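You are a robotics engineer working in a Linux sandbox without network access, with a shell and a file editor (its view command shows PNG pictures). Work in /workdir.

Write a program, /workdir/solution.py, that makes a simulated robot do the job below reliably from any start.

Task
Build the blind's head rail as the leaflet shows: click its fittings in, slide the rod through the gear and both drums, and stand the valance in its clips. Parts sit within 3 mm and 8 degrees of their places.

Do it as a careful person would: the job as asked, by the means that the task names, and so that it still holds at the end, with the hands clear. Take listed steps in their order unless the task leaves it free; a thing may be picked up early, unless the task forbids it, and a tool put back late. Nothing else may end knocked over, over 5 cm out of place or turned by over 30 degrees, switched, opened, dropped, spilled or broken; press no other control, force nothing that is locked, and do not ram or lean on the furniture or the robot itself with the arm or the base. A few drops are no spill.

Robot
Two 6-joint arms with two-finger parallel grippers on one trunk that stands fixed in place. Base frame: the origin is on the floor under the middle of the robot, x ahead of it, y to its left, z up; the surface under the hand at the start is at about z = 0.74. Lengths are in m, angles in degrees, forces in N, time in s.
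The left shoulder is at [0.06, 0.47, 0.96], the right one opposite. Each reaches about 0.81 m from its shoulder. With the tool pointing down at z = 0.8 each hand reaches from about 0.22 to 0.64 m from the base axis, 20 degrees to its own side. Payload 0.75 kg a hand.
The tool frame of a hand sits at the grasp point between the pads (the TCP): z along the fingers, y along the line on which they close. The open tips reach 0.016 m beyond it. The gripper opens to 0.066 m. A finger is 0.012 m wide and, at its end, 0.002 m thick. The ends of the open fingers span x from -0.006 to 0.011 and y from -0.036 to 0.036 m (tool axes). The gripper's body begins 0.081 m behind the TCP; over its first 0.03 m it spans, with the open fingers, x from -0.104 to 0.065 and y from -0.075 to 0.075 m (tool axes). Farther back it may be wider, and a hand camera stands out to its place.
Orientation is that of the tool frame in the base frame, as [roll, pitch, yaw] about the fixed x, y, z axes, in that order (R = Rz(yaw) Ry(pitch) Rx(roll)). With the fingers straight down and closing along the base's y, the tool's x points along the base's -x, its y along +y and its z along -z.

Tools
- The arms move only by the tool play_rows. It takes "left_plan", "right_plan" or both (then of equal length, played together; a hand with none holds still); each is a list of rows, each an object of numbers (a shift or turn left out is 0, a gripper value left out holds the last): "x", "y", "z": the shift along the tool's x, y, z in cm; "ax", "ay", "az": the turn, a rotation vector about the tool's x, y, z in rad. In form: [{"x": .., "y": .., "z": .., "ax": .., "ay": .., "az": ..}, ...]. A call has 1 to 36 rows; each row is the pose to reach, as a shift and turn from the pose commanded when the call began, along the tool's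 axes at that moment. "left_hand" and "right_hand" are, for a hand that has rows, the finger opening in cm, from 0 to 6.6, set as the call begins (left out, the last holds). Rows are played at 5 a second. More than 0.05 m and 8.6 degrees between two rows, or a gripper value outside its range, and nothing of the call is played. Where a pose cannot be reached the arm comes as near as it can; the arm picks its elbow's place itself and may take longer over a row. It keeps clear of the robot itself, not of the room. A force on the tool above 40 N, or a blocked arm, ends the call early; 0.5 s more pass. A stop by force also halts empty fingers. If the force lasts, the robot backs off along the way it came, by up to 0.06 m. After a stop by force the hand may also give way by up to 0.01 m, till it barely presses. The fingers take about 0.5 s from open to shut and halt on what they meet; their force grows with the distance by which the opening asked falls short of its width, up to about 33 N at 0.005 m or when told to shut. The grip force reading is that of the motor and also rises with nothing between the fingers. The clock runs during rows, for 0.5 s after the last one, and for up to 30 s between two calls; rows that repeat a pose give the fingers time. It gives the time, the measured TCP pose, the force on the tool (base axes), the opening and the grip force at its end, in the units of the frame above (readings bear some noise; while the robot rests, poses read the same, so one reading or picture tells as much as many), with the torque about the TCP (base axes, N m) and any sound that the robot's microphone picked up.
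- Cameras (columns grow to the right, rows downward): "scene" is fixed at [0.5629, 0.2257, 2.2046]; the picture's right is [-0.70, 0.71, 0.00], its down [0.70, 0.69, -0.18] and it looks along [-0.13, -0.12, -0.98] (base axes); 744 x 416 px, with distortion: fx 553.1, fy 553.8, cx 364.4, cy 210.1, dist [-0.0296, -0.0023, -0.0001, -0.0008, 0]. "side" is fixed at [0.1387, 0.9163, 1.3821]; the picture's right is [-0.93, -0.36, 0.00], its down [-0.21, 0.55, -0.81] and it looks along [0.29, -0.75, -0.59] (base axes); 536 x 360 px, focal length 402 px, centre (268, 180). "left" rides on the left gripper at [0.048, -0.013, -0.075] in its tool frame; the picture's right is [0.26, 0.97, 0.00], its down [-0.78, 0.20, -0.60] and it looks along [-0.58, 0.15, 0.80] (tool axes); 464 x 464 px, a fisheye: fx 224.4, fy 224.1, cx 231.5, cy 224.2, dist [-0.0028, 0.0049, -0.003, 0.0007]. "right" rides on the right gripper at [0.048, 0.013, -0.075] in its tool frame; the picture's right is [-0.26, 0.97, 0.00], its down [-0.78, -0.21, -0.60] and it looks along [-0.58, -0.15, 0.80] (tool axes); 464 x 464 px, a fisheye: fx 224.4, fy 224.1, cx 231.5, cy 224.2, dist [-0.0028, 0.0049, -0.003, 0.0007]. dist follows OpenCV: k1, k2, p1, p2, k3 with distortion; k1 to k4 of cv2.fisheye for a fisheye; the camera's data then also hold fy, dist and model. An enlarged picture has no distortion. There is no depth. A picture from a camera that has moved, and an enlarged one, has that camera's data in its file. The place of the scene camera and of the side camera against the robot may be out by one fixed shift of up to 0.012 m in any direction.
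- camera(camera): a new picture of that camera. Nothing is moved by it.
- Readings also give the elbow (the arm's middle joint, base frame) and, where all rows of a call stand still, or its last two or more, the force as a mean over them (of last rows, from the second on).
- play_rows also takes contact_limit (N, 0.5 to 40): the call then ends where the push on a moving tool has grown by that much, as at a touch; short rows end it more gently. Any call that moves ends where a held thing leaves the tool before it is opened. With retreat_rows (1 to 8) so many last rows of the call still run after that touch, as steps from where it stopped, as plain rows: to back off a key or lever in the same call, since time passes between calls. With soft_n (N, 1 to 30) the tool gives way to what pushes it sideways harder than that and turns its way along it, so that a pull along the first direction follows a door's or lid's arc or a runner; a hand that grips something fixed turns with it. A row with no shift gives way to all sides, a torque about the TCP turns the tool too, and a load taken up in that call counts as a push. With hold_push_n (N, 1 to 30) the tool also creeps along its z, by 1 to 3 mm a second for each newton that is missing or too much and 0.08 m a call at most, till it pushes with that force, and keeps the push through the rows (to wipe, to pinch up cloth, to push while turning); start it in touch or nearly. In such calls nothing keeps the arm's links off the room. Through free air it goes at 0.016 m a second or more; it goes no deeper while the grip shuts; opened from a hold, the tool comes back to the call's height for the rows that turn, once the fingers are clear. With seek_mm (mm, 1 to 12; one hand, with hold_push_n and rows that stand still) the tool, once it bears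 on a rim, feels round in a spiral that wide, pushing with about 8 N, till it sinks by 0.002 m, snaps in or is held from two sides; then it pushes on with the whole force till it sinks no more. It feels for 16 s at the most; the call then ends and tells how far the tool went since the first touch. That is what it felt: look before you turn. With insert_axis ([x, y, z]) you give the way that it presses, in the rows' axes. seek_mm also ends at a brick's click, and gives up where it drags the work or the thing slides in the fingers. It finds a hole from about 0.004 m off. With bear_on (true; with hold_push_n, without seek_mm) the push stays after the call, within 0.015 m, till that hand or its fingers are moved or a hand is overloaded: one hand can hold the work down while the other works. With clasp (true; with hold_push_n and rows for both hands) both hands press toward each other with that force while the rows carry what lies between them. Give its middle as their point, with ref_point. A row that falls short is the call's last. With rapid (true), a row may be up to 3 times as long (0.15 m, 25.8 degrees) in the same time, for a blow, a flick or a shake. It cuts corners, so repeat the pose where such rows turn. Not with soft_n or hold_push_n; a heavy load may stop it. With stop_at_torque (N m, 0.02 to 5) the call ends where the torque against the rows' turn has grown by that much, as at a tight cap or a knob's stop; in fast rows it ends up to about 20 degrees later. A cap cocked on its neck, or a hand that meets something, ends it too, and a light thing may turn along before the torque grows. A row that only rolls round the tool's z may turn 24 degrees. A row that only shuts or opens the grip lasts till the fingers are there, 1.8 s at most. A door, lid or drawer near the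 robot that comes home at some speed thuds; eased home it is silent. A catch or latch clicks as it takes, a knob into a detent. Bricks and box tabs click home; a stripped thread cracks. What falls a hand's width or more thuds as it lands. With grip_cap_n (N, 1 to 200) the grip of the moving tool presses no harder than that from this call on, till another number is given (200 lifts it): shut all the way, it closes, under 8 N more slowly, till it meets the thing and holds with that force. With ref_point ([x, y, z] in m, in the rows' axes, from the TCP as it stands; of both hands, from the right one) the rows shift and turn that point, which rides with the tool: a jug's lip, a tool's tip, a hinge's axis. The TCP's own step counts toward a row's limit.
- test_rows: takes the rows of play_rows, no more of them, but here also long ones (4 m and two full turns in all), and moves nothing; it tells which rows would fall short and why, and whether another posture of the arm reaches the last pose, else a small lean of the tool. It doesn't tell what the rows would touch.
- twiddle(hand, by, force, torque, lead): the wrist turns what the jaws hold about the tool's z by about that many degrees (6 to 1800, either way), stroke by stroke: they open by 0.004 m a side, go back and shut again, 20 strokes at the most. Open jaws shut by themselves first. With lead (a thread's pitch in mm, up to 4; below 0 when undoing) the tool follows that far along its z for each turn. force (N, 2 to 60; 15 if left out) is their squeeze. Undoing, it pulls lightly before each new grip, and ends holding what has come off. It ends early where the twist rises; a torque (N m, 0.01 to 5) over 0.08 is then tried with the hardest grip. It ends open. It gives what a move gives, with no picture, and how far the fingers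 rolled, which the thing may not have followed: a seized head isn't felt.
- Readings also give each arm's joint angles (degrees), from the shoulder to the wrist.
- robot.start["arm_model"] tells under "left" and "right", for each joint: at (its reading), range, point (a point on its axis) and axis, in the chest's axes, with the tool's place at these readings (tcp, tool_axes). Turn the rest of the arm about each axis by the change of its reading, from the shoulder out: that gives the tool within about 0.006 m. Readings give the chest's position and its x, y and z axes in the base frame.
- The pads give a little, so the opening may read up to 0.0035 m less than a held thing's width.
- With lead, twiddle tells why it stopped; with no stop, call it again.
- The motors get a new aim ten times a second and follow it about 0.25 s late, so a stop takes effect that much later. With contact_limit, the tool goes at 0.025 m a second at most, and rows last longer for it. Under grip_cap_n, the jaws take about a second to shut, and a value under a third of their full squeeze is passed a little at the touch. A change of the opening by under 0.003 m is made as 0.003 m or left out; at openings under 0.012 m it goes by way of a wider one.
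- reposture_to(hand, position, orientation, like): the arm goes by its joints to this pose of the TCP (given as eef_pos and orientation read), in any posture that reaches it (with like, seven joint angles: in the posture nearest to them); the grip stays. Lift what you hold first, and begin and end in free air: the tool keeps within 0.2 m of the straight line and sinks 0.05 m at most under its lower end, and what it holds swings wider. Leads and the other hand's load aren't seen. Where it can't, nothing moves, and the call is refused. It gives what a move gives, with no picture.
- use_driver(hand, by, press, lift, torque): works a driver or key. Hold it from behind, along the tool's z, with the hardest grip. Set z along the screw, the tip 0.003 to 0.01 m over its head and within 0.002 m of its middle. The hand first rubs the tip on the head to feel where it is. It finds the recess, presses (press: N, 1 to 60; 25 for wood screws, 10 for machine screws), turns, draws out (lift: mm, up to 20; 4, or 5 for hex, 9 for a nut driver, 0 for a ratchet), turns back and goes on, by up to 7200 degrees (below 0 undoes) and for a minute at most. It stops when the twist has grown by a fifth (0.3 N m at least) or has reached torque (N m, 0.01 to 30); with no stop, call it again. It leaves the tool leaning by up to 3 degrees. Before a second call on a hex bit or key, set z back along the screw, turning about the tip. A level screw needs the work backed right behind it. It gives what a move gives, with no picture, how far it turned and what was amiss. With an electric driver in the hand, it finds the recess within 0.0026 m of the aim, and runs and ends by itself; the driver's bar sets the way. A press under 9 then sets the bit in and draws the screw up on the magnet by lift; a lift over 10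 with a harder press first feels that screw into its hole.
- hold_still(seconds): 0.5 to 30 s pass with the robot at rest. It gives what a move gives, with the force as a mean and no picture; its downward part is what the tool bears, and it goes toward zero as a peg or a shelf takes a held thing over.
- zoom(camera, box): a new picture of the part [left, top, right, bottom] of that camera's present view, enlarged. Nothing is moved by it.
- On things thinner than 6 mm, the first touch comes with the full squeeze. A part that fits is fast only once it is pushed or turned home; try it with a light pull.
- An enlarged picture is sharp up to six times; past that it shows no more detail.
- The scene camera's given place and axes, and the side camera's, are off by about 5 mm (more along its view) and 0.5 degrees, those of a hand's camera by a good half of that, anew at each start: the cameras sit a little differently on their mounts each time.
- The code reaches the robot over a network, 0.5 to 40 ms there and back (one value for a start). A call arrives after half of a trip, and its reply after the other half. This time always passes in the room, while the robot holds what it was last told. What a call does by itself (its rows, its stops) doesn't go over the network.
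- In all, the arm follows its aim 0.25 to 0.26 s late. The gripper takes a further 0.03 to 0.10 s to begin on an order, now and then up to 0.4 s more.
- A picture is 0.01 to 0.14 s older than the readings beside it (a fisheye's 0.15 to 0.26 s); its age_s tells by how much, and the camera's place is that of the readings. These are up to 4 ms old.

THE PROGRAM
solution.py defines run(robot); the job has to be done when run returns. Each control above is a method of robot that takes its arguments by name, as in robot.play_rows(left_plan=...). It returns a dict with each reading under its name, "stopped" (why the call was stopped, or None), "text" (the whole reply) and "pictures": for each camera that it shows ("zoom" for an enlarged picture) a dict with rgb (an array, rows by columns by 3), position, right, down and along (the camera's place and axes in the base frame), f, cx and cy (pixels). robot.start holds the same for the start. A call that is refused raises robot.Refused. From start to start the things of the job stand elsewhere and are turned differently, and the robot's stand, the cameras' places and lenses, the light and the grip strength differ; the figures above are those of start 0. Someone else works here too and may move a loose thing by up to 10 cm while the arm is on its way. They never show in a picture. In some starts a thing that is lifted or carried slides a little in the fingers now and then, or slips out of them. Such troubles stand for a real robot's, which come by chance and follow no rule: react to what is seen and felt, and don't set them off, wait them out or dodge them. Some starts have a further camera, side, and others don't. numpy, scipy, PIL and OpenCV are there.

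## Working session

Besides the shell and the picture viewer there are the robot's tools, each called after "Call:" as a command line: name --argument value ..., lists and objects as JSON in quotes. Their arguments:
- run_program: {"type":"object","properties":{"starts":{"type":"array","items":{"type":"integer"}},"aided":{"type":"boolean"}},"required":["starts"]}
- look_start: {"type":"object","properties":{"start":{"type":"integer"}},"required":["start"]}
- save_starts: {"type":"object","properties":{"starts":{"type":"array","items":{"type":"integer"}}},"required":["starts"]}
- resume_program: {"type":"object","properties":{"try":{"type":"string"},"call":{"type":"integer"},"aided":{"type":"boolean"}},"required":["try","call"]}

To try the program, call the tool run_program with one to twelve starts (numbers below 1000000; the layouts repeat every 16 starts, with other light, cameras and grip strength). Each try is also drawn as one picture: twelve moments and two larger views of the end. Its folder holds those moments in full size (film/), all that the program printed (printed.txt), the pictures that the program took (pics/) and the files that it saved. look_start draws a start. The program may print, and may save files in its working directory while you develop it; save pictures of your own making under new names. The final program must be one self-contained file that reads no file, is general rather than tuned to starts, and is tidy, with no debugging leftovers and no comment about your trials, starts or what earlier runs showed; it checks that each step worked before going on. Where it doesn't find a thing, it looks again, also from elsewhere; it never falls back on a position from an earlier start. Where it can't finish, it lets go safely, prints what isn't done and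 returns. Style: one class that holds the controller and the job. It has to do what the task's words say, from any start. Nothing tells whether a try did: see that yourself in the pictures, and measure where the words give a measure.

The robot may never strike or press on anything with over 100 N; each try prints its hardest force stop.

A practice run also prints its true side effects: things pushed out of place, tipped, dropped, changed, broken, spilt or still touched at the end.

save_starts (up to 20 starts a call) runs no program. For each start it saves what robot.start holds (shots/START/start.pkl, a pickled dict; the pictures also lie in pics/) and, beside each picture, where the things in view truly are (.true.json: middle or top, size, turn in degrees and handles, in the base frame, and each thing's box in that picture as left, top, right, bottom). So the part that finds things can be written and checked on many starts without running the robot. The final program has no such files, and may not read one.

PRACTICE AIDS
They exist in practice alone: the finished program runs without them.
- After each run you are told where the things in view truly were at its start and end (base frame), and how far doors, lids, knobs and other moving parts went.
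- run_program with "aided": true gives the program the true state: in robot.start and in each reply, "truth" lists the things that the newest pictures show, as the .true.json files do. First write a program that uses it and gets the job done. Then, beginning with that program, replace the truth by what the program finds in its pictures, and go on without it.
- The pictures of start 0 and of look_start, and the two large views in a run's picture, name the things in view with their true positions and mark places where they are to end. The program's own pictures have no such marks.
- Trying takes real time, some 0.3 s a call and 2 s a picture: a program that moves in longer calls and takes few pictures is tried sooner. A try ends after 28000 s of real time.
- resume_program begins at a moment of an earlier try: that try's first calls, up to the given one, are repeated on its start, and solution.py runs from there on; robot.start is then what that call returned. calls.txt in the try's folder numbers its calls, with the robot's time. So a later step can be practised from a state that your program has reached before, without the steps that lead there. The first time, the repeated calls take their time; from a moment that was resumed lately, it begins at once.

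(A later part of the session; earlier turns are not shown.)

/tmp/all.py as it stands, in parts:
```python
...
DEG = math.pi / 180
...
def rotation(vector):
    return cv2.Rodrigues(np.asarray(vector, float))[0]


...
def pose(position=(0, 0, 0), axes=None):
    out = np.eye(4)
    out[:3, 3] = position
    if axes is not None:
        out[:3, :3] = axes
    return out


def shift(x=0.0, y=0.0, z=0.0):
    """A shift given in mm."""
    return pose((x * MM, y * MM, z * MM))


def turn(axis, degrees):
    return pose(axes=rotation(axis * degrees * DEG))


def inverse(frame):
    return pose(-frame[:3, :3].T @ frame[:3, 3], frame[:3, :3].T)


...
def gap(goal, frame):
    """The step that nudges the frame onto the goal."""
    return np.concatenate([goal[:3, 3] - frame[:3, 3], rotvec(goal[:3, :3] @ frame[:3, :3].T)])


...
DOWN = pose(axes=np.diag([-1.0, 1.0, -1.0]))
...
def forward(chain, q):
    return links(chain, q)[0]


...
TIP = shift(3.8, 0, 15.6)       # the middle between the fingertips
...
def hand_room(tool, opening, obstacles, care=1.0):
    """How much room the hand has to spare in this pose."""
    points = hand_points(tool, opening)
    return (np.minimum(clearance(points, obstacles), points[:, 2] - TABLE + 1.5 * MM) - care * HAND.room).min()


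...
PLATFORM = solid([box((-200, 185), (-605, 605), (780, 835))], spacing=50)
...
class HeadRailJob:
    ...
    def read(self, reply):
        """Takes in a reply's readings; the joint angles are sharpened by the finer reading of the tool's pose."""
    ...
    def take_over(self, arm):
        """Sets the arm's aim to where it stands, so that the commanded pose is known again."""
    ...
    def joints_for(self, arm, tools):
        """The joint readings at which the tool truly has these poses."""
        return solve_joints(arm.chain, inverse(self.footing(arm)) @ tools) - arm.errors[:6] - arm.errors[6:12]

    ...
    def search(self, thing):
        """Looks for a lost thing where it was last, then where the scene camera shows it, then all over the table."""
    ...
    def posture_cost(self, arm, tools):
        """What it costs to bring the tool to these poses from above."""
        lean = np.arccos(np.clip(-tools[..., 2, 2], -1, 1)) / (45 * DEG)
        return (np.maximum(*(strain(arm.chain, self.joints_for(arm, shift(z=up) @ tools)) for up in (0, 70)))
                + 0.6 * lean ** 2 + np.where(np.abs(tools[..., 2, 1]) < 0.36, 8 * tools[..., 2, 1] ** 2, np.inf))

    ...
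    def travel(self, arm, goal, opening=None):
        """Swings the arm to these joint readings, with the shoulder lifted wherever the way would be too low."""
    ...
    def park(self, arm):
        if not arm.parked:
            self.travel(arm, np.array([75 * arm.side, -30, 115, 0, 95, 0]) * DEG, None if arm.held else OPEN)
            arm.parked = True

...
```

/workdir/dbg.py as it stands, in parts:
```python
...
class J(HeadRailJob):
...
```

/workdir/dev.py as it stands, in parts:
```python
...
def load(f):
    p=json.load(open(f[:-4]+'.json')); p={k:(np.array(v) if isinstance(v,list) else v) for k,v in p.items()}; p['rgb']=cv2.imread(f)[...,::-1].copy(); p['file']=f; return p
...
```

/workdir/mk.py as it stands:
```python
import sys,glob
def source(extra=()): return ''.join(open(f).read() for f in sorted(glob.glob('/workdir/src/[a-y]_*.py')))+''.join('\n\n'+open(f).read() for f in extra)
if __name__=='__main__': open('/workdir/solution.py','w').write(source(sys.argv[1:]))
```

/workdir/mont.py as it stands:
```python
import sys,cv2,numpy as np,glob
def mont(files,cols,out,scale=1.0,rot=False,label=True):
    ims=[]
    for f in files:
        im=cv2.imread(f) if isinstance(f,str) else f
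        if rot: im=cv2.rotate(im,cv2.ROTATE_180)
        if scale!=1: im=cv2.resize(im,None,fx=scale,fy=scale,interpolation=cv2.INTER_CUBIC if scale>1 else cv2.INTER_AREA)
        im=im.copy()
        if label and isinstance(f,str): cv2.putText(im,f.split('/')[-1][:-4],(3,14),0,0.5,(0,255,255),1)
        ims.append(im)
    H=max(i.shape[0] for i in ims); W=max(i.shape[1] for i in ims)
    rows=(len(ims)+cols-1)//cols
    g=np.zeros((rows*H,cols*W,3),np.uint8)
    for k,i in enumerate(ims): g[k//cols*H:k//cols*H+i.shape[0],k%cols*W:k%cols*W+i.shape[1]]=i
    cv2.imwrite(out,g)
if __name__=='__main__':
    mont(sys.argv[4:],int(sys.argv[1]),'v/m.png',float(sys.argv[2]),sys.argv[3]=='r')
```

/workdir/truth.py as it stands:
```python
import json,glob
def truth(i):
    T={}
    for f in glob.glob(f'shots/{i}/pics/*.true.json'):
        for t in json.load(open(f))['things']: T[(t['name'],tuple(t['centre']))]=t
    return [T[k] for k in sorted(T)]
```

```bash
cd /workdir; for s in 66 69; do echo == $s; awk '/CHECKPOINT s8/,/CHECKPOINT s10/' runs/027_start$s/log.txt | grep -v "look\|sink" | cut -c1-150 | head -90; done
```

```text
== 66
 728.0 c361 CHECKPOINT s8 rail [513.5 246.6 740.2]
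 728.0 c361 PICK plat left w51 o66 tw0 legs2 cost4.6 [354.8 129.2 745.5] z [ 0.6 -6.1 -7.9]
 755.5 c370   fingers 0.0 -> 49.5
 758.6 c372   in hand [-5.7  0.5  3.4 -0.4 -0.3 -0.2]
 758.6 c372 PUT plat [400. 100. 740.]
 775.3 c380   fingers 65.5 -> 65.5
 778.0 c381 PICK plat left w11 o27 tw0 legs1 cost0.3 [400.  100.  758.3] z [  0.  -0. -10.]
 791.5 c387   fingers 0.0 -> 9.7
 794.4 c389   in hand [-0.6  0.1 -1.6 -0.5  0.5 -0.3]
 794.4 c389 INSERT plat on rail release16 z [  0.1  -0.1 -10. ]
 803.8 c394   offset [ 0.3  1.8 36. ] [0.5 0.3 0.1]
 810.8 c400   offset [ 0.4 -0.2 36.7] [0.3 0.2 0.2]
 815.3 c404   offset [ 1.8  1.7 35.6] [ 0.5 -0.1  0.2]
 818.9 c407   offset [-0.9  0.2 35.9] [ 0.2  0.1 -0. ]
 823.5 c411   offset [-0.   1.1 35.5] [ 0.3 -0.3 -0.2]
 830.5 c417   offset [-0.  -1.1 35.6] [ 0.2 -0.5  0.3]
 830.5 c417 TROUBLE the end plate does not go in
 833.9 c419 PUT plat [400.5  97.2 740. ]
 844.1 c424   fingers 27.0 -> 26.9
 846.6 c425 SURVEY
 856.3 c435   lost []
 856.3 c435 PICK plat left w11 o27 tw0 legs1 cost0.3 [400.5  97.2 758.4] z [-0.  -1.3 -9.9]
 881.7 c444   fingers 0.0 -> 9.7
 884.6 c446   in hand [-0.3  0.1  0.4 -0.3  1.7  0.2]
 884.6 c446 INSERT plat on rail release16 z [ -1.   -0.1 -10. ]
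 898.8 c454   offset [ 0.2  1.2 35.6] [0.4 0.3 0. ]
 905.8 c460   offset [ 0.6  0.7 35.8] [ 0.2 -0.1 -0.2]
 912.9 c466   offset [ 1.2 -0.  31.1] [ 0.1 -0.1  0.1]
 914.6 c468   SHIFT plat held [-1.4 -0.   4.1  0.2 -0.4 -0.1]
 920.3 c472   offset [ 0.1 -2.  -0.4] [-0.3 -0.1 -0.1]
 922.2 c473   bear 22 [ 0.5  0.1 -0.8  0.  -0.4 -0. ]
 925.1 c475   bear 30 [ 0.3  0.1 -0.5  0.  -0.2 -0. ]
 928.0 c477   bear 36 [ 0.1  0.2 -0.6  0.1 -0.1 -0. ]
 928.9 c478   offset [ 0.4 -1.5 -1. ] [ 0.3 -0.4  0.2]
 928.9 c478 TROUBLE it does not click this way up
 933.2 c480 PUT plat [402.   96.7 776.7]
 948.0 c488   fingers 27.0 -> 26.9
 950.3 c489 SURVEY
 960.0 c499   lost []
 960.0 c499 PICK plat right w51 o66 tw0 legs3 cost8.1 [638.4 -85.1 745.5] z [ 6.   0.7 -7.9]
 995.2 c509   fingers 0.0 -> 49.9
 998.1 c511   in hand [-1.6 -0.4  1.6  0.3  0.9 -0.1]
 998.1 c511 PUT plat [ 354.1 -121.8  745.5]
1021.8 c520   fingers 65.9 -> 65.9
1024.6 c521 PICK plat right w51 o66 tw0 legs2 cost3.4 [ 340.  -110.   745.5] z [ 3.8 -3.2 -8.7]
1042.3 c529   fingers 0.0 -> 49.9
1045.3 c531   in hand [-0.5  0.1  1.  -0.  -0.4 -0.1]
1045.3 c531 PUT plat [310.  40. 740.]
1059.2 c537   fingers 65.9 -> 65.9
1061.8 c538 PICK plat left w11 o27 tw0 legs1 cost0.3 [310.   40.  758.3] z [-1.3 -0.2 -9.9]
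1087.4 c546   fingers 0.0 -> 9.7
1090.4 c548   in hand [-0.3  0.1 -1.5 -0.4  1.2 -0.5]
1090.4 c548 INSERT plat on rail release16 z [-1.1 -0.1 -9.9]
1100.4 c553   offset [ 0.8  0.1 31.4] [ 0.1 -0.4  0.3]
1107.8 c559   offset [ 0.4 -2.  -0.3] [-0.3 -0.4  0.1]
1109.8 c560   bear 22 [ 0.5 -0.1 -0.7  0.1 -0.3 -0.1]
1112.8 c562   bear 30 [ 0.1  0.2 -0.5  0.  -0.3 -0. ]
1115.6 c564   bear 36 [ 0.2  0.2 -0.7  0.  -0.3 -0. ]
1116.5 c565   offset [ 0.7 -2.1 -0.6] [ 0.5 -0.4  0. ]
1116.5 c565 TROUBLE it does not click this way up
1120.8 c567 PUT plat [310.9  40.5 776.7]
1126.0 c569   SHIFT plat held [-0.6  0.   2.2  0.   1.4  0.2]
1131.6 c572   fingers 27.0 -> 26.9
1134.1 c573 SURVEY
1144.6 c583   lost []
1144.6 c583 PICK plat right w51 o66 tw0 legs3 cost6.5 [310.9  40.5 758.3] z [-1.6  8.5 -5. ]
1178.8 c589   fingers 0.0 -> 49.9
1181.7 c591   in hand [-1.1 -0.  -0.9 -0.  -3.5  0.1]
1181.7 c591 PUT plat [ 354.1 -121.8  745.5]
1191.8 c593   SHIFT plat held [-1.3  0.   3.4  0.2  7.2  0.2]
1197.4 c596   fingers 65.9 -> 65.9
1200.1 c597 PICK plat right w51 o66 tw0 legs2 cost3.4 [ 340.  -110.   745.5] z [ 3.8 -3.2 -8.7]
1217.2 c604   fingers 0.0 -> 49.9
1220.1 c606   in hand [-0.8 -0.4  1.4 -0.5  0.8 -0.2]
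1220.1 c606 PUT plat [310.  40. 740.]
1233.4 c611   fingers 65.9 -> 65.9
1236.1 c612 PICK plat left w11 o27 tw0 legs1 cost0.3 [310.   40.  758.3] z [  0.  -0. -10.]
1261.9 c620   fingers 0.0 -> 9.7
1264.8 c622   in hand [-0.4  0.1 -1.8 -0.1  0.7 -0.4]
1264.8 c622 INSERT plat on rail release16 z [  0.1  -0.  -10. ]
1278.5 c630   offset [-0.2 -2.2 31.2] [-0.2  0.  -0. ]
1282.6 c633   offset [0.  0.1 0.6] [ 0.1  0.1 -0.1]
1284.5 c634   SOUND heard: snap
1284.5 c634   bear 22 [-0.1 -0.  -1.4 -0.  -0.1  0.1]
1287.0 c636   fingers 15.7 -> 16.0
1289.5 c638   seated True [-212.3   -0.     4.9] [  0.5  -2.  179.3]
1289.5 c638 CHECKPOINT s9 rail [509.7 247.1 740.2]
1289.5 c638 INSPECT plat [402.   97.5 758.3]
1303.3 c642   NOTE plat [402.   97.6 758.3] -> [402.2 107.9 758.4] up [0. 0. 1.] f0.53 c0.26 m1.8
1303.3 c643   -> True
== 69
 707.8 c347 CHECKPOINT s8 rail [413.9 260.  740.1]
 707.8 c347 PICK plat right w51 o66 tw0 legs2 cost3.4 [ 404.2 -258.6  745.5] z [ 4.1 -2.9 -8.7]
 735.9 c357   fingers 0.0 -> 49.7
 738.8 c359   in hand [-0.9  0.1 -0.4 -0.8  2.4 -0.5]
 738.8 c359 PUT plat [260.  60. 740.]
 752.6 c364   fingers 65.7 -> 65.9
 755.3 c365 PICK plat left w11 o27 tw0 legs1 cost0.3 [260.   60.  758.3] z [  0.   0. -10.]
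 782.2 c373   fingers 0.0 -> 9.7
 785.2 c375   in hand [-0.2  0.1  0.4 -0.1  1.6 -0.1]
 785.2 c375 INSERT plat on rail release16 z [  0.3  -0.  -10. ]
 799.1 c383   offset [-0.4  0.6 35.3] [ 0.2  0.4 -0.2]
 803.9 c387   offset [ 0.7 -1.6 28.7] [-0.4 -0.  -0.2]
 808.1 c390   offset [-0.  -0.3 -0.1] [0.  0.1 0. ]
 810.1 c391   bear 22 [ 0.1  0.3 -0.8  0.   0.  -0.1]
 812.9 c393   bear 30 [ 0.2  0.2 -0.3  0.1 -0.1  0. ]
 815.8 c395   bear 36 [ 0.   0.1 -0.1  0.  -0.1  0.1]
 816.7 c396   offset [-0.6 -0.3 -1.1] [0.1 0.4 0.3]
 816.7 c396 TROUBLE it does not click this way up
 821.0 c398 PUT plat [260.2  60.9 776.7]
 826.7 c400   SHIFT plat held [ 0.   0.   2.4 -0.   0.9  0.1]
 832.6 c403   fingers 27.0 -> 26.7
 835.0 c404 SURVEY
 846.1 c415   lost []
 846.1 c415 PICK plat right w51 o66 tw0 legs2 cost3.4 [ 503.9 -186.3  745.5] z [ 4.1 -2.9 -8.7]
 877.9 c421   fingers 0.0 -> 49.7
 880.8 c423   in hand [-0.4  0.1 -0.1 -0.3  2.  -0.5]
 880.8 c423 PUT plat [330.  10. 740.]
 888.1 c425   SHIFT plat held [ 0.5 -0.1  6.6  0.5 -7.9  0.2]
 893.9 c428   fingers 65.7 -> 65.9
 896.4 c429 PICK plat left w11 o27 tw0 legs1 cost0.3 [330.   10.  758.3] z [ -0.   0. -10.]
 925.9 c440   fingers 0.0 -> 9.7
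 928.9 c442   in hand [-0.5  0.1 -0.1 -0.2  2.  -0.1]
 928.9 c442 INSERT plat on rail release16 z [  0.4  -0.  -10. ]
 946.7 c451   offset [-1.   0.8 35. ] [0.2 0.6 0.2]
 951.5 c455   offset [-0.1 -1.7 30.8] [-0.3  0.3  0.1]
 955.5 c458   offset [-0.2  0.5  0.1] [-0.1  0.3  0.2]
 957.5 c459   bear 22 [ 0.8 -0.  -1.   0.1 -0.2  0. ]
 960.3 c461   bear 30 [ 0.1  0.1 -0.2  0.  -0.1  0. ]
 963.2 c463   bear 36 [ 0.1  0.1 -0.2  0.1 -0.1  0. ]
 964.1 c464   offset [-0.2  1.3 -0.8] [0.1 0.5 0.3]
 964.1 c464 TROUBLE it does not click this way up
 968.6 c466 PUT plat [330.1   8.5 776.7]
 983.4 c472   fingers 27.0 -> 26.7
 985.9 c473 SURVEY
 996.6 c484   lost []
 996.6 c484 PICK plat left w51 o61 tw0 legs3 cost8.4 [330.1   8.5 758.3] z [ 1.2 -7.  -7.1]
1028.4 c490   fingers 0.0 -> 49.7
1031.4 c492   in hand [-1.8  0.  -0.2  0.1 -1.5 -0.2]
1031.4 c492 TROUBLE no way was found to bring the end plate on
1035.3 c494 PUT plat [330.6   7.6 776.7]
1042.7 c499   fingers 61.0 -> 60.8
1045.2 c500 SURVEY
1055.3 c511   lost []
1055.3 c511 PICK plat left w51 o61 tw0 legs3 cost8.4 [330.6   7.6 758.3] z [ 1.2 -7.  -7.1]
1092.9 c521   fingers 0.0 -> 49.7
1096.1 c523   in hand [-2.3  0.1 -1.   0.2 -1.8 -0.3]
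1096.1 c523 TROUBLE no way was found to bring the end plate on
1100.1 c525 PUT plat [331.6   7.5 776.7]
1110.7 c533   fingers 61.0 -> 60.8
1113.2 c534 SURVEY
1123.3 c545   lost []
1123.3 c545 PICK plat left w51 o61 tw0 legs3 cost8.4 [331.6   7.5 758.3] z [ 1.3 -7.  -7.1]
1159.2 c552   fingers 0.0 -> 49.7
1162.1 c554   in hand [ 0.3  0.   0.2  0.1 -0.6  0.1]
1162.1 c554 TROUBLE no way was found to bring the end plate on
1166.0 c556 PUT plat [331.8   6.6 776.7]
1173.4 c561   fingers 61.0 -> 60.8
1175.9 c562 SURVEY
1186.3 c573   lost []
1186.3 c573 PICK plat left w51 o61 tw0 legs3 cost8.4 [331.8   6.6 758.3] z [ 1.2 -7.  -7.1]
1222.6 c581   fingers 0.0 -> 49.7
1225.5 c583   in hand [ 0.1 -0.  -1.3  0.3 -1.1 -0.2]
1225.5 c583 TROUBLE no way was found to bring the end plate on
1229.5 c585 PUT plat [332.7   6.  776.7]
1240.0 c593   fingers 61.0 -> 60.8
1242.6 c594 SURVEY
1252.7 c605   lost []
1252.7 c605 PICK plat left w51 o61 tw0 legs3 cost8.4 [332.7   6.  758.3] z [ 1.3 -7.  -7.1]
1288.1 c612   fingers 0.0 -> 49.7
1291.0 c614   in hand [-1.4  0.  -1.1 -0.  -0.9 -0.2]
1291.0 c614 TROUBLE no way was found to bring the end plate on
1295.0 c616 PUT plat [334.7   5.5 776.6]
1302.2 c621   fingers 61.0 -> 60.8
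1304.7 c622 SURVEY
1314.8 c633   lost []
1314.8 c633 PICK plat left w51 o57 tw0 legs3 cost8.6 [334.7   5.5 758.3] z [ 1.3 -7.  -7.1]
1351.4 c639   fingers 0.0 -> 49.7
1354.4 c641   in hand [-0.2 -0.  -1.1 -0.  -0.5 -0. ]
1354.4 c641 Traceback (most recent call last):
  File "solution.py", line 2190, in run
```

```bash
cd /workdir && cut -c1-170 runs/027_start63/log.txt | head -50; grep -h "PICK gear" -A4 runs/02[347]_start*/log.txt | grep "PICK\|fingers 0" | cut -c1-110 | head -70
```

```text
   1.5 c2 SURVEY
  22.1 c13   lost []
  37.9 c15   look1 rail70[ 5.7 13.9  4.1] vala94[ 3.2 16.5 -1.1] rest56 boar71 rod75 clip52 clip69 clip79
  43.0 c17   look2 rail68[-5.6  0.5  1.5] vala92[-4.3 -0.6  0.2] rest57 boar65 rod73 lock60 clip60 crad31 cove68 clip44
  47.5 c19   look3 rail58[-0.5  0.5 -0.8] rest40[-1.1  0.7 -0.6] vala78 rod66 clip63 crad57 clip70 clip48
  53.6 c21   look4 rail65[1.  0.1 0.1] rest59[1.2 0.  0.2] vala94 rod59 boar75 clip62 gear61 clip60 drum31 cove62
  59.5 c23   look5 rail78[-0.6 -0.4 -0.1] boar72[-0.4  0.  -0.3] rest52 rod43 vala90 lock66 plat79 cove77 drum64 plat81
  81.2 c28   look6 rail55[0.4 3.5 2.2] vala67[0.2 3.5 3.1] lock61 rest51 cove78 boar68 rod58 cove70 drum54 plat59
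  86.6 c30   look7 rail58[-2.   0.4 -0. ] rest52[-1.9  0.2 -0.5] boar63 vala87 rod70 lock41 cove69 clip60 drum34 gear49
  91.8 c32   look8 rail46[-4.2  3.6  0.1] boar63[-4.7  2.2  1.2] lock66 cove72 plat63 plat66 vala40 rest38 drum62 crad35
  97.9 c34   look9 rail72[ 1.7 -0.3  0.2] lock66[1.2 0.1 0.3] cove71 rest50 cove73 plat82 plat58 drum36 rod56
 103.5 c36   look10 rail46[ 0.  -1.2 -1. ] lock37[-0.1 -1.1 -0.4] boar70 drum46 plat59 plat79 vala64 cove89
 103.5 c36 RAIL at [426.7 129.4 740. ]
 103.5 c36 RAIL now [426.7 129.4 740. ]
 103.5 c36 CHECKPOINT prep rail [426.7 129.4 740. ]
 103.5 c36 PICK gear left w46 o62 tw0 legs3 cost4.6 [263.8 453.2 753. ] z [ -0.  -0. -10.]
 121.6 c40   look11 gear70[ 1.2 -0.3  1.9] drum70[0.8 0.4 1.6] boar83
 128.1 c45   sink 4 [-1.6  0.2 34.4] -> [-6.4  0.5 37.1 -0.4  1.4 -0.3] 0.58
 131.1 c47   fingers 0.0 -> 0.0
 132.6 c48   fingers 61.6 -> 61.4
 132.6 c48 TROUBLE the fingers missed the tilt gear
 136.1 c50 INSPECT gear [264.  452.4 740. ]
 142.4 c52   look12 boar71[ 1.3 -0.9  0.6] crad67[ 0.4 -0.6 -0.1] crad64
 142.4 c54   NOTE gear [263.9 452.7 753. ] -> [263.6 453.7 753. ] up [-1.  0.  0.] f0.73 c0.81 m5.8
 142.4 c55   look13 gear74[ 0.   0.  -0.1] crad68[ 0.4  0.2 -0. ] vala79 crad61
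 142.4 c55   -> True
 142.4 c55 PICK gear left w46 o62 tw0 legs3 cost6.5 [263.5 453.5 753. ] z [ -0.   0. -10.]
 146.1 c57   look14 gear66[-0.1 -0.5 -0. ] crad66[ 0.6 -0.1  0.1] clip68 drum67
 157.1 c62   sink 4 [-16.8  -0.1  56.3] -> [-16.5   0.3  37.9   0.1   2.8  -0.7] 0.58
 160.5 c64   fingers 0.0 -> 0.0
 162.0 c65   fingers 61.6 -> 61.6
 162.0 c65 TROUBLE the fingers missed the tilt gear
 165.5 c67 INSPECT gear [263.3 452.8 740. ]
 168.2 c69   look15 boar70[ 0.6 -0.4  0.2] crad67[ 0.3 -0.2  0.1] crad64
 168.2 c71   NOTE gear [263.3 452.9 753. ] -> [263.4 453.5 753. ] up [-1.  0. -0.] f0.72 c0.81 m5.8
 168.2 c72   look16 gear73[ 0.  0. -0.] crad68[-0.   0.2  0. ] crad66 vala79
 168.2 c72   -> True
 168.2 c72 PICK gear left w46 o62 tw0 legs3 cost6.6 [263.4 453.3 753. ] z [  0.  -0. -10.]
 176.1 c74   look17 gear69[ 1.7 -0.5  0.4] crad74[2.1 0.  1. ] boar74 drum55
 186.8 c79   sink 4 [-14.9  -0.4  57.5] -> [-17.5   0.   41.6   0.    3.2  -0.7] 0.58
 190.5 c81   fingers 0.0 -> 0.0
 192.0 c82   fingers 61.6 -> 61.4
 192.0 c82 TROUBLE the fingers missed the tilt gear
 195.2 c84 INSPECT gear [263.4 452.6 740. ]
 201.7 c86   look18 boar70[-1.5 -0.5  0. ] crad66[-1.7 -0.3 -0. ] crad64
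 201.7 c88   NOTE gear [263.4 452.8 753. ] -> [264.3 453.3 753. ] up [-1. -0. -0.] f0.72 c0.78 m5.7
 201.7 c89   look19 gear74[0.1 0.1 0.1] crad67[0.5 0.1 0.1] vala78 crad63
 201.7 c89   -> True
 201.7 c89 PICK gear left w46 o62 tw0 legs3 cost8.5 [264.  453.2 753. ] z [  0.  -0. -10.]
 205.7 c91   look20 gear67[-0.4 -0.2 -0.2] crad67[ 0.4  0.2 -0.2] clip69 drum69
 108.1 c38 PICK gear left w46 o62 legs3 cost4.3 [280.2 537.7 753. ] z [-0.3 -1.3 -9.9]
 138.6 c49   fingers 0.0 -> 44.9
 163.6 c61 PICK gear left w46 o62 legs2 cost2.6 [460. 530. 753.] z [ 3.5 -6.1 -7.1]
 174.5 c67   fingers 0.0 -> 44.9
 193.8 c76 PICK gear left w26 o42 legs1 cost-0.0 [460.  530.  756.8] z [ -0.   0. -10.]
 205.6 c81   fingers 0.0 -> 25.2
 106.0 c37 PICK gear left w46 o62 legs2 cost3.8 [395.3 558.8 753. ] z [ 5.  -0.4 -8.7]
 128.7 c44   fingers 0.0 -> 45.0
 147.2 c52 PICK gear left w26 o42 legs1 cost-0.0 [500.  620.  756.8] z [ -0.  -0. -10.]
 160.6 c60   fingers 0.0 -> 25.2
 109.0 c40 PICK gear left w46 o62 legs2 cost2.7 [314.2 610.2 753. ] z [-0.1  6.1 -7.9]
 132.3 c47   fingers 0.0 -> 44.9
 149.5 c55 PICK gear left w26 o42 legs1 cost-0.0 [470.  450.  756.8] z [  0.   0. -10.]
 164.4 c63   fingers 0.0 -> 25.3
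 110.8 c40 PICK gear left w46 o62 legs2 cost2.7 [272.1 386.3 753. ] z [-6.1  0.1 -7.9]
 134.9 c47   fingers 0.0 -> 44.9
 152.5 c55 PICK gear left w26 o42 legs1 cost-0.0 [480.  390.  756.8] z [  0.   0. -10.]
 167.7 c63   fingers 0.0 -> 25.2
 109.0 c38 PICK gear left w46 o56 legs2 cost3.0 [373.3 495.1 753. ] z [ 0.8 -7.  -7.1]
 135.2 c47   fingers 0.0 -> 44.8
 158.7 c59 PICK gear left w26 o42 legs1 cost-0.0 [400.  310.  756.8] z [ -0.   0. -10.]
 173.9 c68   fingers 0.0 -> 25.1
 106.1 c39 PICK gear left w46 o62 legs2 cost3.4 [366.9 587.9 753. ] z [ 6.   3.8 -7.1]
 135.6 c48   fingers 0.0 -> 45.0
 159.6 c60 PICK gear left w26 o42 legs1 cost-0.0 [470.  530.  756.8] z [ -0.   0. -10.]
 172.8 c66   fingers 0.0 -> 25.3
 107.8 c39 PICK gear left w46 o62 legs2 cost2.6 [292.8 517.  753. ] z [-0.6 -7.  -7.1]
 132.9 c49   fingers 0.0 -> 44.8
 151.9 c58 PICK gear left w26 o42 legs1 cost-0.0 [450.  440.  756.8] z [  0.   0. -10.]
 164.9 c64   fingers 0.0 -> 25.3
 107.0 c39 PICK gear left w46 o62 legs3 cost4.6 [261.5 454.4 753. ] z [ -0.   0. -10.]
 131.9 c47   fingers 0.0 -> 44.8
 153.1 c58 PICK gear left w46 o62 legs2 cost2.6 [410. 590. 753.] z [-1.2  7.  -7.1]
 165.8 c66   fingers 0.0 -> 44.8
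 182.9 c74 PICK gear left w26 o42 legs1 cost-0.0 [420.  430.  756.8] z [  0.   0. -10.]
 197.2 c82   fingers 0.0 -> 25.3
 138.9 c51 PICK gear left w46 o62 tw0 legs2 cost2.7 [418.4 425.8 753. ] z [-2.6  6.6 -7.1]
 149.1 c56   fingers 0.0 -> 44.7
 174.8 c68 PICK gear left w26 o42 tw0 legs1 cost-0.0 [430.  450.  756.8] z [ -0.  -0. -10.]
 192.8 c74   fingers 0.0 -> 25.3
 106.5 c40 PICK gear left w46 o62 tw0 legs2 cost2.6 [347.1 537.7 753. ] z [-2.6 -6.6 -7.1]
 131.0 c49   fingers 0.0 -> 44.9
 149.2 c57 PICK gear left w26 o42 tw0 legs1 cost-0.0 [450.  470.  756.8] z [  0.   0. -10.]
 165.4 c66   fingers 0.0 -> 25.2
 107.7 c39 PICK gear left w46 o62 tw0 legs3 cost5.6 [655.1 512.7 753. ] z [ 0.3  1.3 -9.9]
 133.1 c47   fingers 0.0 -> 44.9
 149.0 c55 PICK gear left w46 o62 tw0 legs2 cost2.7 [520. 550. 753.] z [ 3.5 -6.1 -7.1]
 167.7 c64   fingers 0.0 -> 44.9
 190.8 c76 PICK gear left w26 o42 tw0 legs1 cost-0.0 [520.  550.  756.8] z [ -0.   0. -10.]
 201.9 c81   fingers 0.0 -> 25.1
 109.2 c41 PICK gear left w46 o62 tw0 legs2 cost4.0 [524.5 439.2 753. ] z [-5.   0.3 -8.7]
 134.4 c49   fingers 0.0 -> 45.0
 152.3 c57 PICK gear left w26 o42 tw0 legs1 cost-0.0 [520.  450.  756.8] z [  0.  -0. -10.]
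 164.7 c62   fingers 0.0 -> 25.2
 141.0 c52 PICK gear left w46 o62 tw0 legs2 cost2.8 [355.2 512.5 753. ] z [ 5.4  4.6 -7.1]
 155.8 c60   fingers 0.0 -> 45.1
 175.4 c69 PICK gear left w26 o42 tw0 legs1 cost-0.0 [450.  380.  756.8] z [ -0.  -0. -10.]
 188.2 c75   fingers 0.0 -> 25.2
 108.7 c40 PICK gear left w46 o62 tw0 legs3 cost4.2 [280.4 537.6 753. ] z [-0.3 -1.3 -9.9]
 136.5 c48   fingers 0.0 -> 45.1
 151.1 c56 PICK gear left w46 o62 tw0 legs2 cost2.6 [340. 590. 753.] z [ 1.2  7.  -7.1]
 163.1 c62   fingers 0.0 -> 45.1
 181.5 c70 PICK gear left w26 o42 tw0 legs1 cost-0.0 [260.   60.  756.8] z [  0.   0. -10.]
 194.1 c75   fingers 0.0 -> 25.2
 144.9 c54 PICK gear left w46 o62 tw0 legs2 cost2.8 [402.8 329.4 753. ] z [-6.1  0.6 -7.9]
 157.8 c60   fingers 0.0 -> 44.8
 175.5 c68 PICK gear left w26 o42 tw0 legs1 cost0.0 [550.  450.  756.8] z [ 1.1  0.7 -9.9]
 188.1 c73   fingers 0.0 -> 25.2
 108.5 c38 PICK gear left w46 o62 tw0 legs3 cost4.1 [397.  560.6 753. ] z [  0.   0. -10.]
 130.9 c45   fingers 0.0 -> 45.8
```

```bash
cd /workdir && awk '/^--- 41 /,/^--- 47 /' runs/027_start63/calls.log | cut -c1-420 | grep -v "^right\|^chest" | head -80
```

```text
--- 41 play_rows
time: 122.8
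left_eef_pos: [0.2562, 0.4567, 0.8004]
left_orientation: [178.4, 0.6, -30.5]
left_contact_force: [1.9, -0.2, 2.7]
left_wrist_torque: [0.04, 0.07, 0.0]
left_grip_width: 0.0621
left_finger_force: 0.0
left_joint angles: [2.7, -1.2, 0.0, 151.7, 2.3, 30.8, 150.1]
left_elbow: [0.1129, 0.468, 1.2611]
left hand out of reach, approached as far as the arm can: row 3 (row 3: the arm would meet the robot's body; short by 0.004 m and 0.0 degrees)
left joints allow a turn about the tool's z of: [300.0, 0.0]
--- 42 play_rows
time: 124.0
left_eef_pos: [0.2506, 0.4569, 0.8112]
left_orientation: [177.9, 1.4, -30.8]
left_contact_force: [0.3, -0.3, -3.7]
left_wrist_torque: [0.0, -0.06, 0.07]
left_grip_width: 0.0621
left_finger_force: 0.1
left_joint angles: [2.7, -4.2, 0.0, 151.7, 2.2, 34.7, 150.0]
left_elbow: [0.0969, 0.468, 1.264]
left joints allow a turn about the tool's z of: [320.0, -20.0]
--- 43 play_rows
time: 125.1
left_eef_pos: [0.2513, 0.4565, 0.8222]
left_orientation: [178.1, 0.9, -31.0]
left_contact_force: [1.3, -1.0, -4.3]
left_wrist_torque: [-0.01, -0.08, -0.01]
left_grip_width: 0.0621
left_finger_force: 0.1
left_joint angles: [2.7, -7.1, 0.0, 151.3, 2.1, 37.5, 150.0]
left_elbow: [0.0821, 0.4691, 1.265]
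left joints allow a turn about the tool's z of: [320.0, -20.0]
--- 44 play_rows
time: 126.2
left_eef_pos: [0.2503, 0.4563, 0.8317]
left_orientation: [177.6, 1.7, -30.8]
left_contact_force: [0.9, -1.1, -3.2]
left_wrist_torque: [-0.02, 0.02, 0.12]
left_grip_width: 0.0621
left_finger_force: 0.0
left_joint angles: [2.7, -8.9, 0.0, 150.3, 2.1, 41.2, 150.3]
left_elbow: [0.0729, 0.4692, 1.2663]
left joints allow a turn about the tool's z of: [320.0, -20.0]
--- 45 play_rows
time: 128.1
left_eef_pos: [0.2516, 0.4569, 0.8032]
left_orientation: [177.7, 1.4, -31.0]
left_contact_force: [0.8, 0.5, 2.4]
left_wrist_torque: [-0.06, 0.05, -0.02]
left_grip_width: 0.0621
left_finger_force: 0.1
left_joint angles: [2.5, -2.0, 0.0, 151.8, 2.5, 32.5, 149.3]
left_elbow: [0.1091, 0.4681, 1.2619]
left hand out of reach, approached as far as the arm can: row 7 (row 7: the arm would meet the robot's body; short by 0.007 m and 0.0 degrees)
left joints allow a turn about the tool's z of: [300.0, 0.0]
--- 46 play_rows
time: 129.6
left_eef_pos: [0.2457, 0.4565, 0.8056]
left_orientation: [177.0, 2.1, -31.6]
left_contact_force: [1.2, -0.6, 2.3]
left_wrist_torque: [0.04, 0.03, 0.01]
left_grip_width: 0.0621
left_finger_force: 0.1
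left_joint angles: [2.4, -3.0, 0.0, 152.1, 2.9, 34.2, 148.3]
left_elbow: [0.1038, 0.4679, 1.263]
left hand out of reach, approached as far as the arm can: row 5 (row 5: the arm would meet the robot's body; short by 0.006 m and 0.0 degrees)
left joints allow a turn about the tool's z of: [320.0, 0.0]
--- 47 play_rows
```

View /workdir/runs/027_start63/film.png

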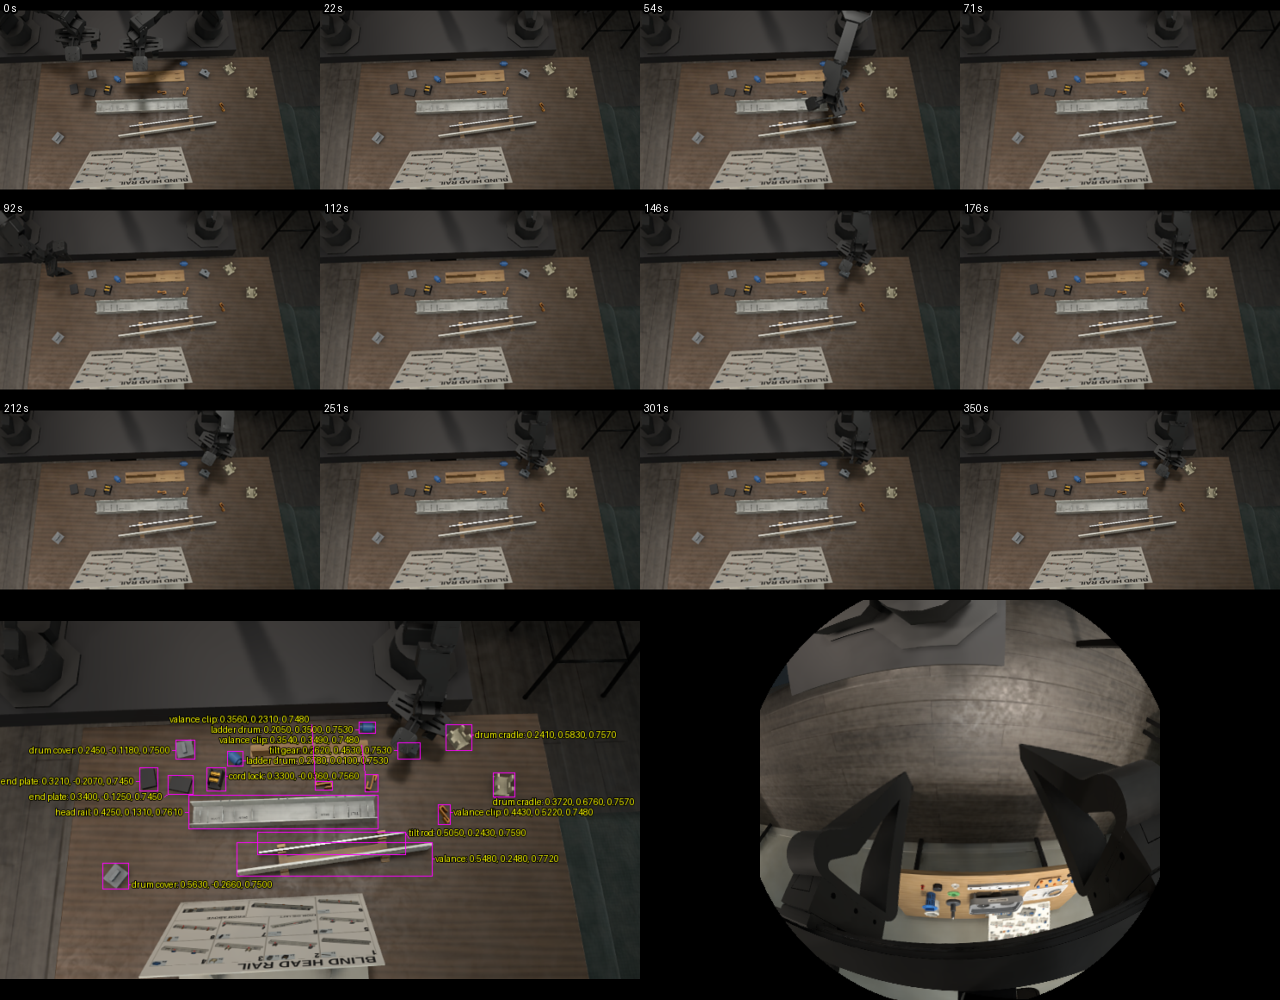

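```bash
cd /workdir && grep -h "out of reach" runs/02[3-7]*/calls.log | sed 's/[0-9.]\+/N/g' | sort | uniq -c | sort -rn | head -20; grep -c "out of reach" runs/02[3-7]*/calls.log | grep -v ":0"; python3 - <<'E'
import re,glob
for f in sorted(glob.glob('runs/02[3-7]*/calls.log')):
    for b in open(f).read().split('--- ')[1:]:
        m=re.search(r'(left|right) hand out of reach.*',b)
        if m and 'start63' not in f:
            h=m[1]; print(f[5:17],b.split()[0],re.search(h+r'_eef_pos: (.*)',b)[1],re.search(h+r'_orientation: (.*)',b)[1],re.search(h+r'_joint angles: (.*)',b)[1],m[0][:5],m[0][58:170])
E
```

```text
      6 left hand out of reach, approached as far as the arm can: row N (row N: the arm would meet the robot's body; short by N m and N degrees)
      2 right hand out of reach, approached as far as the arm can: row N (row N: the arm can't take that pose from this posture; short by N m and N degrees)
      1 left hand out of reach, approached as far as the arm can: row N (row N: joint N at its end (N is at the shoulder); short by N m and N degrees)
runs/024_start54/calls.log:1
runs/027_start63/calls.log:6
runs/027_start64/calls.log:2
024_start54/ 853 [0.4881, 0.0974, 0.837] [-165.6, 2.2, 90.9] [37.3, 68.8, 0.0, 17.9, 10.8, 103.2, -50.5] left  row 11 (row 11: joint 2 at its end (1 is at the shoulder); short by 0.005 m and 3.0 degrees)
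027_start64/ 461 [0.307, -0.0934, 0.7724] [-179.0, 31.3, -121.2] [56.7, 27.3, 0.0, 121.4, 32.4, 0.1, -34.2] right  row 15 (row 15: the arm can't take that pose from this posture; short by 0.005 m and 0.0 degrees)
027_start64/ 465 [0.3066, -0.0956, 0.7659] [-179.1, 30.4, -121.1] [56.5, 28.2, 0.0, 121.2, 41.4, 0.4, -43.4] right  row 1 (row 1: the arm can't take that pose from this posture; short by 0.011 m and 1.0 degrees)
```

```bash
cd /workdir && python3 - <<'E'
import re,glob
for f in ['runs/027_start63/calls.log']:
    for b in open(f).read().split('--- ')[1:]:
        m=re.search(r'(left|right) hand out of reach.*',b)
        if m or 'grip_width: 0.0\n' in b:
            h='left'; print(f[5:17],b.split()[0],re.search(h+r'_eef_pos: (.*)',b)[1],re.search(h+r'_orientation: (.*)',b)[1],re.search(h+r'_joint angles: (.*)',b)[1],m and m[0][58:170])
for b in open('runs/023_start47/calls.log').read().split('--- ')[44:48]:
    h='left'; print(b.split()[0],re.search(h+r'_eef_pos: (.*)',b)[1],re.search(h+r'_orientation: (.*)',b)[1],re.search(h+r'_joint angles: (.*)',b)[1])
E
grep "PICK\|sink" runs/027_start63/log.txt; python3 -c "
from dev import *
s=pickle.load(open('shots/0/start.pkl','rb')); print(s['arm_model']['left'])"
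```

```text
027_start63/ 41 [0.2562, 0.4567, 0.8004] [178.4, 0.6, -30.5] [2.7, -1.2, 0.0, 151.7, 2.3, 30.8, 150.1] row 3 (row 3: the arm would meet the robot's body; short by 0.004 m and 0.0 degrees)
027_start63/ 45 [0.2516, 0.4569, 0.8032] [177.7, 1.4, -31.0] [2.5, -2.0, 0.0, 151.8, 2.5, 32.5, 149.3] row 7 (row 7: the arm would meet the robot's body; short by 0.007 m and 0.0 degrees)
027_start63/ 46 [0.2457, 0.4565, 0.8056] [177.0, 2.1, -31.6] [2.4, -3.0, 0.0, 152.1, 2.9, 34.2, 148.3] row 5 (row 5: the arm would meet the robot's body; short by 0.006 m and 0.0 degrees)
027_start63/ 47 [0.245, 0.4568, 0.8049] [176.8, 2.4, -31.6] [2.3, -2.7, 0.0, 152.2, 2.9, 34.2, 148.3] None
027_start63/ 64 [0.2482, 0.4521, 0.8023] [-177.0, -3.2, 148.5] [4.1, -1.2, 0.0, 151.1, 2.1, 34.3, -29.1] None
027_start63/ 79 [0.2418, 0.4561, 0.8078] [177.2, 3.0, -31.3] [3.2, -3.7, 0.0, 152.3, 1.9, 35.4, 150.4] row 20 (row 20: the arm would meet the robot's body; short by 0.004 m and 0.0 degrees)
027_start63/ 81 [0.2396, 0.4558, 0.8073] [177.1, 3.4, -31.3] [3.5, -3.6, 0.0, 152.5, 1.7, 35.5, 150.8] None
027_start63/ 98 [0.2466, 0.4516, 0.8045] [-177.2, -3.8, 148.6] [4.8, -1.7, 0.0, 151.0, 1.4, 35.4, -27.8] None
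027_start63/ 113 [0.2362, 0.4562, 0.8097] [176.9, 3.8, -31.2] [3.4, -4.5, 0.0, 152.8, 1.7, 36.5, 150.8] row 20 (row 20: the arm would meet the robot's body; short by 0.004 m and 0.0 degrees)
027_start63/ 115 [0.2344, 0.4562, 0.8069] [176.6, 4.4, -31.4] [3.4, -3.6, 0.0, 152.8, 1.6, 36.3, 150.8] None
027_start63/ 132 [0.2409, 0.4509, 0.8061] [-176.4, -4.1, 148.8] [4.5, -2.5, 0.0, 151.6, 2.3, 36.3, -28.5] None
027_start63/ 147 [0.2312, 0.4556, 0.8104] [176.4, 4.5, -31.6] [3.5, -5.0, 0.0, 153.2, 1.7, 37.5, 150.6] row 21 (row 21: the arm would meet the robot's body; short by 0.004 m and 0.0 degrees)
027_start63/ 149 [0.2309, 0.4557, 0.8086] [176.3, 4.8, -31.7] [3.5, -4.4, 0.0, 153.2, 1.6, 37.2, 150.6] None
027_start63/ 166 [0.2356, 0.4509, 0.8065] [-175.9, -4.9, 148.4] [4.5, -2.9, 0.0, 152.0, 2.3, 37.2, -28.9] None
44 [0.2626, 0.453, 0.7851] [-179.0, -0.3, 149.6] [4.1, 3.4, 0.0, 151.2, 1.6, 26.1, -27.7]
45 [0.2624, 0.454, 0.7653] [-179.0, -0.8, 149.2] [4.0, 8.9, 0.0, 151.2, 1.4, 21.1, -28.1]
46 [0.2638, 0.454, 0.7654] [-179.2, -0.5, 149.2] [4.0, 8.9, 0.0, 151.2, 1.4, 20.8, -28.1]
47 [0.2641, 0.4541, 0.7654] [-179.2, -0.5, 149.3] [4.0, 8.9, 0.0, 151.2, 1.3, 20.7, -27.9]
 103.5 c36 PICK gear left w46 o62 tw0 legs3 cost4.6 [263.8 453.2 753. ] z [ -0.  -0. -10.]
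 128.1 c45   sink 4 [-1.6  0.2 34.4] -> [-6.4  0.5 37.1 -0.4  1.4 -0.3] 0.58
 142.4 c55 PICK gear left w46 o62 tw0 legs3 cost6.5 [263.5 453.5 753. ] z [ -0.   0. -10.]
 157.1 c62   sink 4 [-16.8  -0.1  56.3] -> [-16.5   0.3  37.9   0.1   2.8  -0.7] 0.58
 168.2 c72 PICK gear left w46 o62 tw0 legs3 cost6.6 [263.4 453.3 753. ] z [  0.  -0. -10.]
 186.8 c79   sink 4 [-14.9  -0.4  57.5] -> [-17.5   0.   41.6   0.    3.2  -0.7] 0.58
 201.7 c89 PICK gear left w46 o62 tw0 legs3 cost8.5 [264.  453.2 753. ] z [  0.  -0. -10.]
 217.5 c96   sink 4 [-19.9   0.2  59.3] -> [-22.9   0.7  38.4   0.3   4.1  -0.5] 0.58
 229.2 c106 PICK gear left w46 o62 tw0 legs3 cost8.6 [263.6 453.3 753. ] z [  0.  -0. -10.]
 248.8 c113   sink 4 [-20.8   0.1  58.9] -> [-22.9   0.3  43.4   0.2   4.   -0.6] 0.58
 264.3 c123 PICK gear left w46 o62 tw0 legs3 cost10.5 [262.8 453.4 753. ] z [ -0.  -0. -10.]
 280.7 c130   sink 4 [-24.2   0.6  60.5] -> [-27.5   0.5  40.6  -0.1   4.9  -0.5] 0.58
 292.4 c140 PICK gear left w46 o62 tw0 legs3 cost10.6 [262.6 453.4 753. ] z [ -0.   0. -10.]
 312.1 c147   sink 4 [-24.3  -0.2  59.8] -> [-28.2   0.2  44.4   0.2   4.9  -0.8] 0.58
 327.2 c157 PICK gear left w46 o62 tw0 legs3 cost12.5 [262.5 453.2 753. ] z [ -0.   0. -10.]
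 343.8 c164   sink 4 [-29.8  -0.2  61.8] -> [-31.2  -0.1  41.2   0.3   5.5  -1.1] 0.58
{'at': [60.51, 17.39, 0.0, 64.85, 0.09, 98.99, 60.26], 'range': [[-175.0, 175.0], [-104.0, 70.0], [0.0, 0.0], [2.0, 178.0], [-175.0, 175.0], [-105.0, 126.0], [-175.0, 175.0]], 'point': [[0.06, 0.47, -0.0481], [0.06, 0.47, 0.0], [0.06, 0.47, 0.0], [0.1321, 0.3425, 0.2685], [0.2297, 0.17, 0.2955], [0.2784, 0.0837, 0.309], [0.2772, 0.0856, 0.2043]], 'axis': [[0.0, 0.0, -1.0], [0.8705, 0.4922, 0.0], [0.0, 0.0, 0.0], [0.8705, 0.4922, 0.0], [-0.4877, 0.8625, -0.1351], [0.8706, 0.4921, -0.0016], [0.0119, -0.0178, 0.9998]], 'slides': [False, False, False, False, False, False, False], 'tcp': [0.2761, 0.0873, 0.1093], 'tool_axes': [[-0.9999, 0.0037, 0.0112], [0.0039, 0.9998, 0.0178], [-0.0111, 0.0178, -0.9998]]}
```

```bash
cd /workdir && cat > x10.py <<'E'
def run(robot):
    j=J(robot); out=[]
    for arm in j.arms: j.take_over(arm)
    for arm in j.arms: j.park(arm)
    arm=j.arms[0]
    j.travel(arm,j.joints_for(arm,pose((0.33,0.47,0.86))@DOWN))
    rng=np.random.default_rng(0); f=open('probe.txt','w'); t0=time.time()
    def row(T):
        step=gap(inverse(arm.command)@T,np.eye(4)); return dict(zip(('x','y','z','ax','ay','az'),(step*(100,100,100,1,1,1)).tolist()))
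    n=0
    while n<1500:
        p=np.array([rng.uniform(0.19,0.33),rng.uniform(0.1,0.75),rng.uniform(0.742,0.78)])
        T=pose(p)@turn(Z,rng.uniform(0,360))@turn(Y,rng.uniform(0,55)*(rng.random()<0.8))
        T=T@inverse(pose(axes=T[:3,:3]))@pose(axes=rotation(np.cross(Z,T[:3,2])/max(np.linalg.norm(np.cross(Z,T[:3,2])),1e-9)*np.arccos(T[2,2])))@turn(Z,rng.uniform(0,360))@DOWN@inverse(TIP)
        if abs(T[2,1])>0.36 or not np.isfinite(j.posture_cost(arm,T)) or hand_room(T,0.04,[(PLATFORM,np.eye(4))])<0: continue
        q=j.joints_for(arm,T); q0=arm.aim; qh=j.joints_for(arm,shift(z=90)@T)
        if abs(qh[5]-q0[5])>160*DEG: continue
        rows=[row(forward(arm.chain,q0+(qh-q0)*s)) for s in (0.25,0.5,0.75,1)]+[row(shift(z=h)@T) for h in (60,45,30,20,10,0)]
        try: r=j.robot.test_rows(left_plan=rows)
        except robot.Refused as e: f.write(f'REF {e}\n'); continue
        n+=1; out.append((T,q,r['text'])); f.write(f'{n} {p} {q/DEG}\n{r["text"]}\n'); f.flush()
        if n%100==0: pickle.dump(out,open('probe.pkl','wb'))
        if time.time()-t0>900: break
    pickle.dump(out,open('probe.pkl','wb')); print(n,time.time()-t0)
E
python3 mk.py dbg.py x10.py
```

```text
(no output)
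```

Call:
run_program --starts '[63]'

```text
start 63: the program ran to its end; ended at 31 s after 1507 calls; force stops 0; side effects: none; picture: runs/028_start63/film.png
truly, at the start (base frame, m): head rail middle [0.425, 0.131, 0.761], turned -90.0 degrees; ladder drum middle [0.278, 0.01, 0.753], turned -136.0 degrees; ladder drum middle [0.205, 0.35, 0.753], turned -94.0 degrees; tilt rod middle [0.505, 0.243, 0.759], turned -84.0 degrees; valance middle [0.548, 0.248, 0.772], turned -84.0 degrees; tilt gear middle [0.262, 0.453, 0.753], turned 147.0 degrees; cord lock middle [0.33, -0.036, 0.756], turned -103.0 degrees; drum cradle middle [0.241, 0.583, 0.757], turned 118.0 degrees; drum cover middle [0.245, -0.118, 0.75], turned 102.0 degrees; end plate middle [0.34, -0.125, 0.745], turned 166.0 degrees; drum cradle middle [0.372, 0.676, 0.757], turned 81.0 degrees; drum cover middle [0.563, -0.266, 0.75], turned 53.0 degrees; end plate middle [0.321, -0.207, 0.745], turned -78.0 degrees; valance clip middle [0.443, 0.522, 0.748], turned 127.0 degrees; valance clip middle [0.354, 0.349, 0.748], turned -103.0 degrees; valance clip middle [0.356, 0.231, 0.748], turned 10.0 degrees
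truly, at the end (base frame, m): head rail middle [0.425, 0.131, 0.761], turned -90.0 degrees; ladder drum middle [0.278, 0.01, 0.753], turned -136.0 degrees; ladder drum middle [0.205, 0.35, 0.753], turned -94.0 degrees; tilt rod middle [0.505, 0.243, 0.759], turned -84.0 degrees; valance middle [0.548, 0.248, 0.772], turned -84.0 degrees; tilt gear middle [0.262, 0.453, 0.753], turned 147.0 degrees; cord lock middle [0.33, -0.036, 0.756], turned -103.0 degrees; drum cradle middle [0.241, 0.583, 0.757], turned 118.0 degrees; drum cover middle [0.245, -0.118, 0.75], turned 102.0 degrees; end plate middle [0.34, -0.125, 0.745], turned 166.0 degrees; drum cradle middle [0.372, 0.676, 0.757], turned 81.0 degrees; drum cover middle [0.563, -0.266, 0.75], turned 53.0 degrees; end plate middle [0.321, -0.207, 0.745], turned -78.0 degrees; valance clip middle [0.443, 0.522, 0.748], turned 127.0 degrees; valance clip middle [0.354, 0.349, 0.748], turned -103.0 degrees; valance clip middle [0.356, 0.231, 0.748], turned 10.0 degrees
1500 304.1657724380493
```

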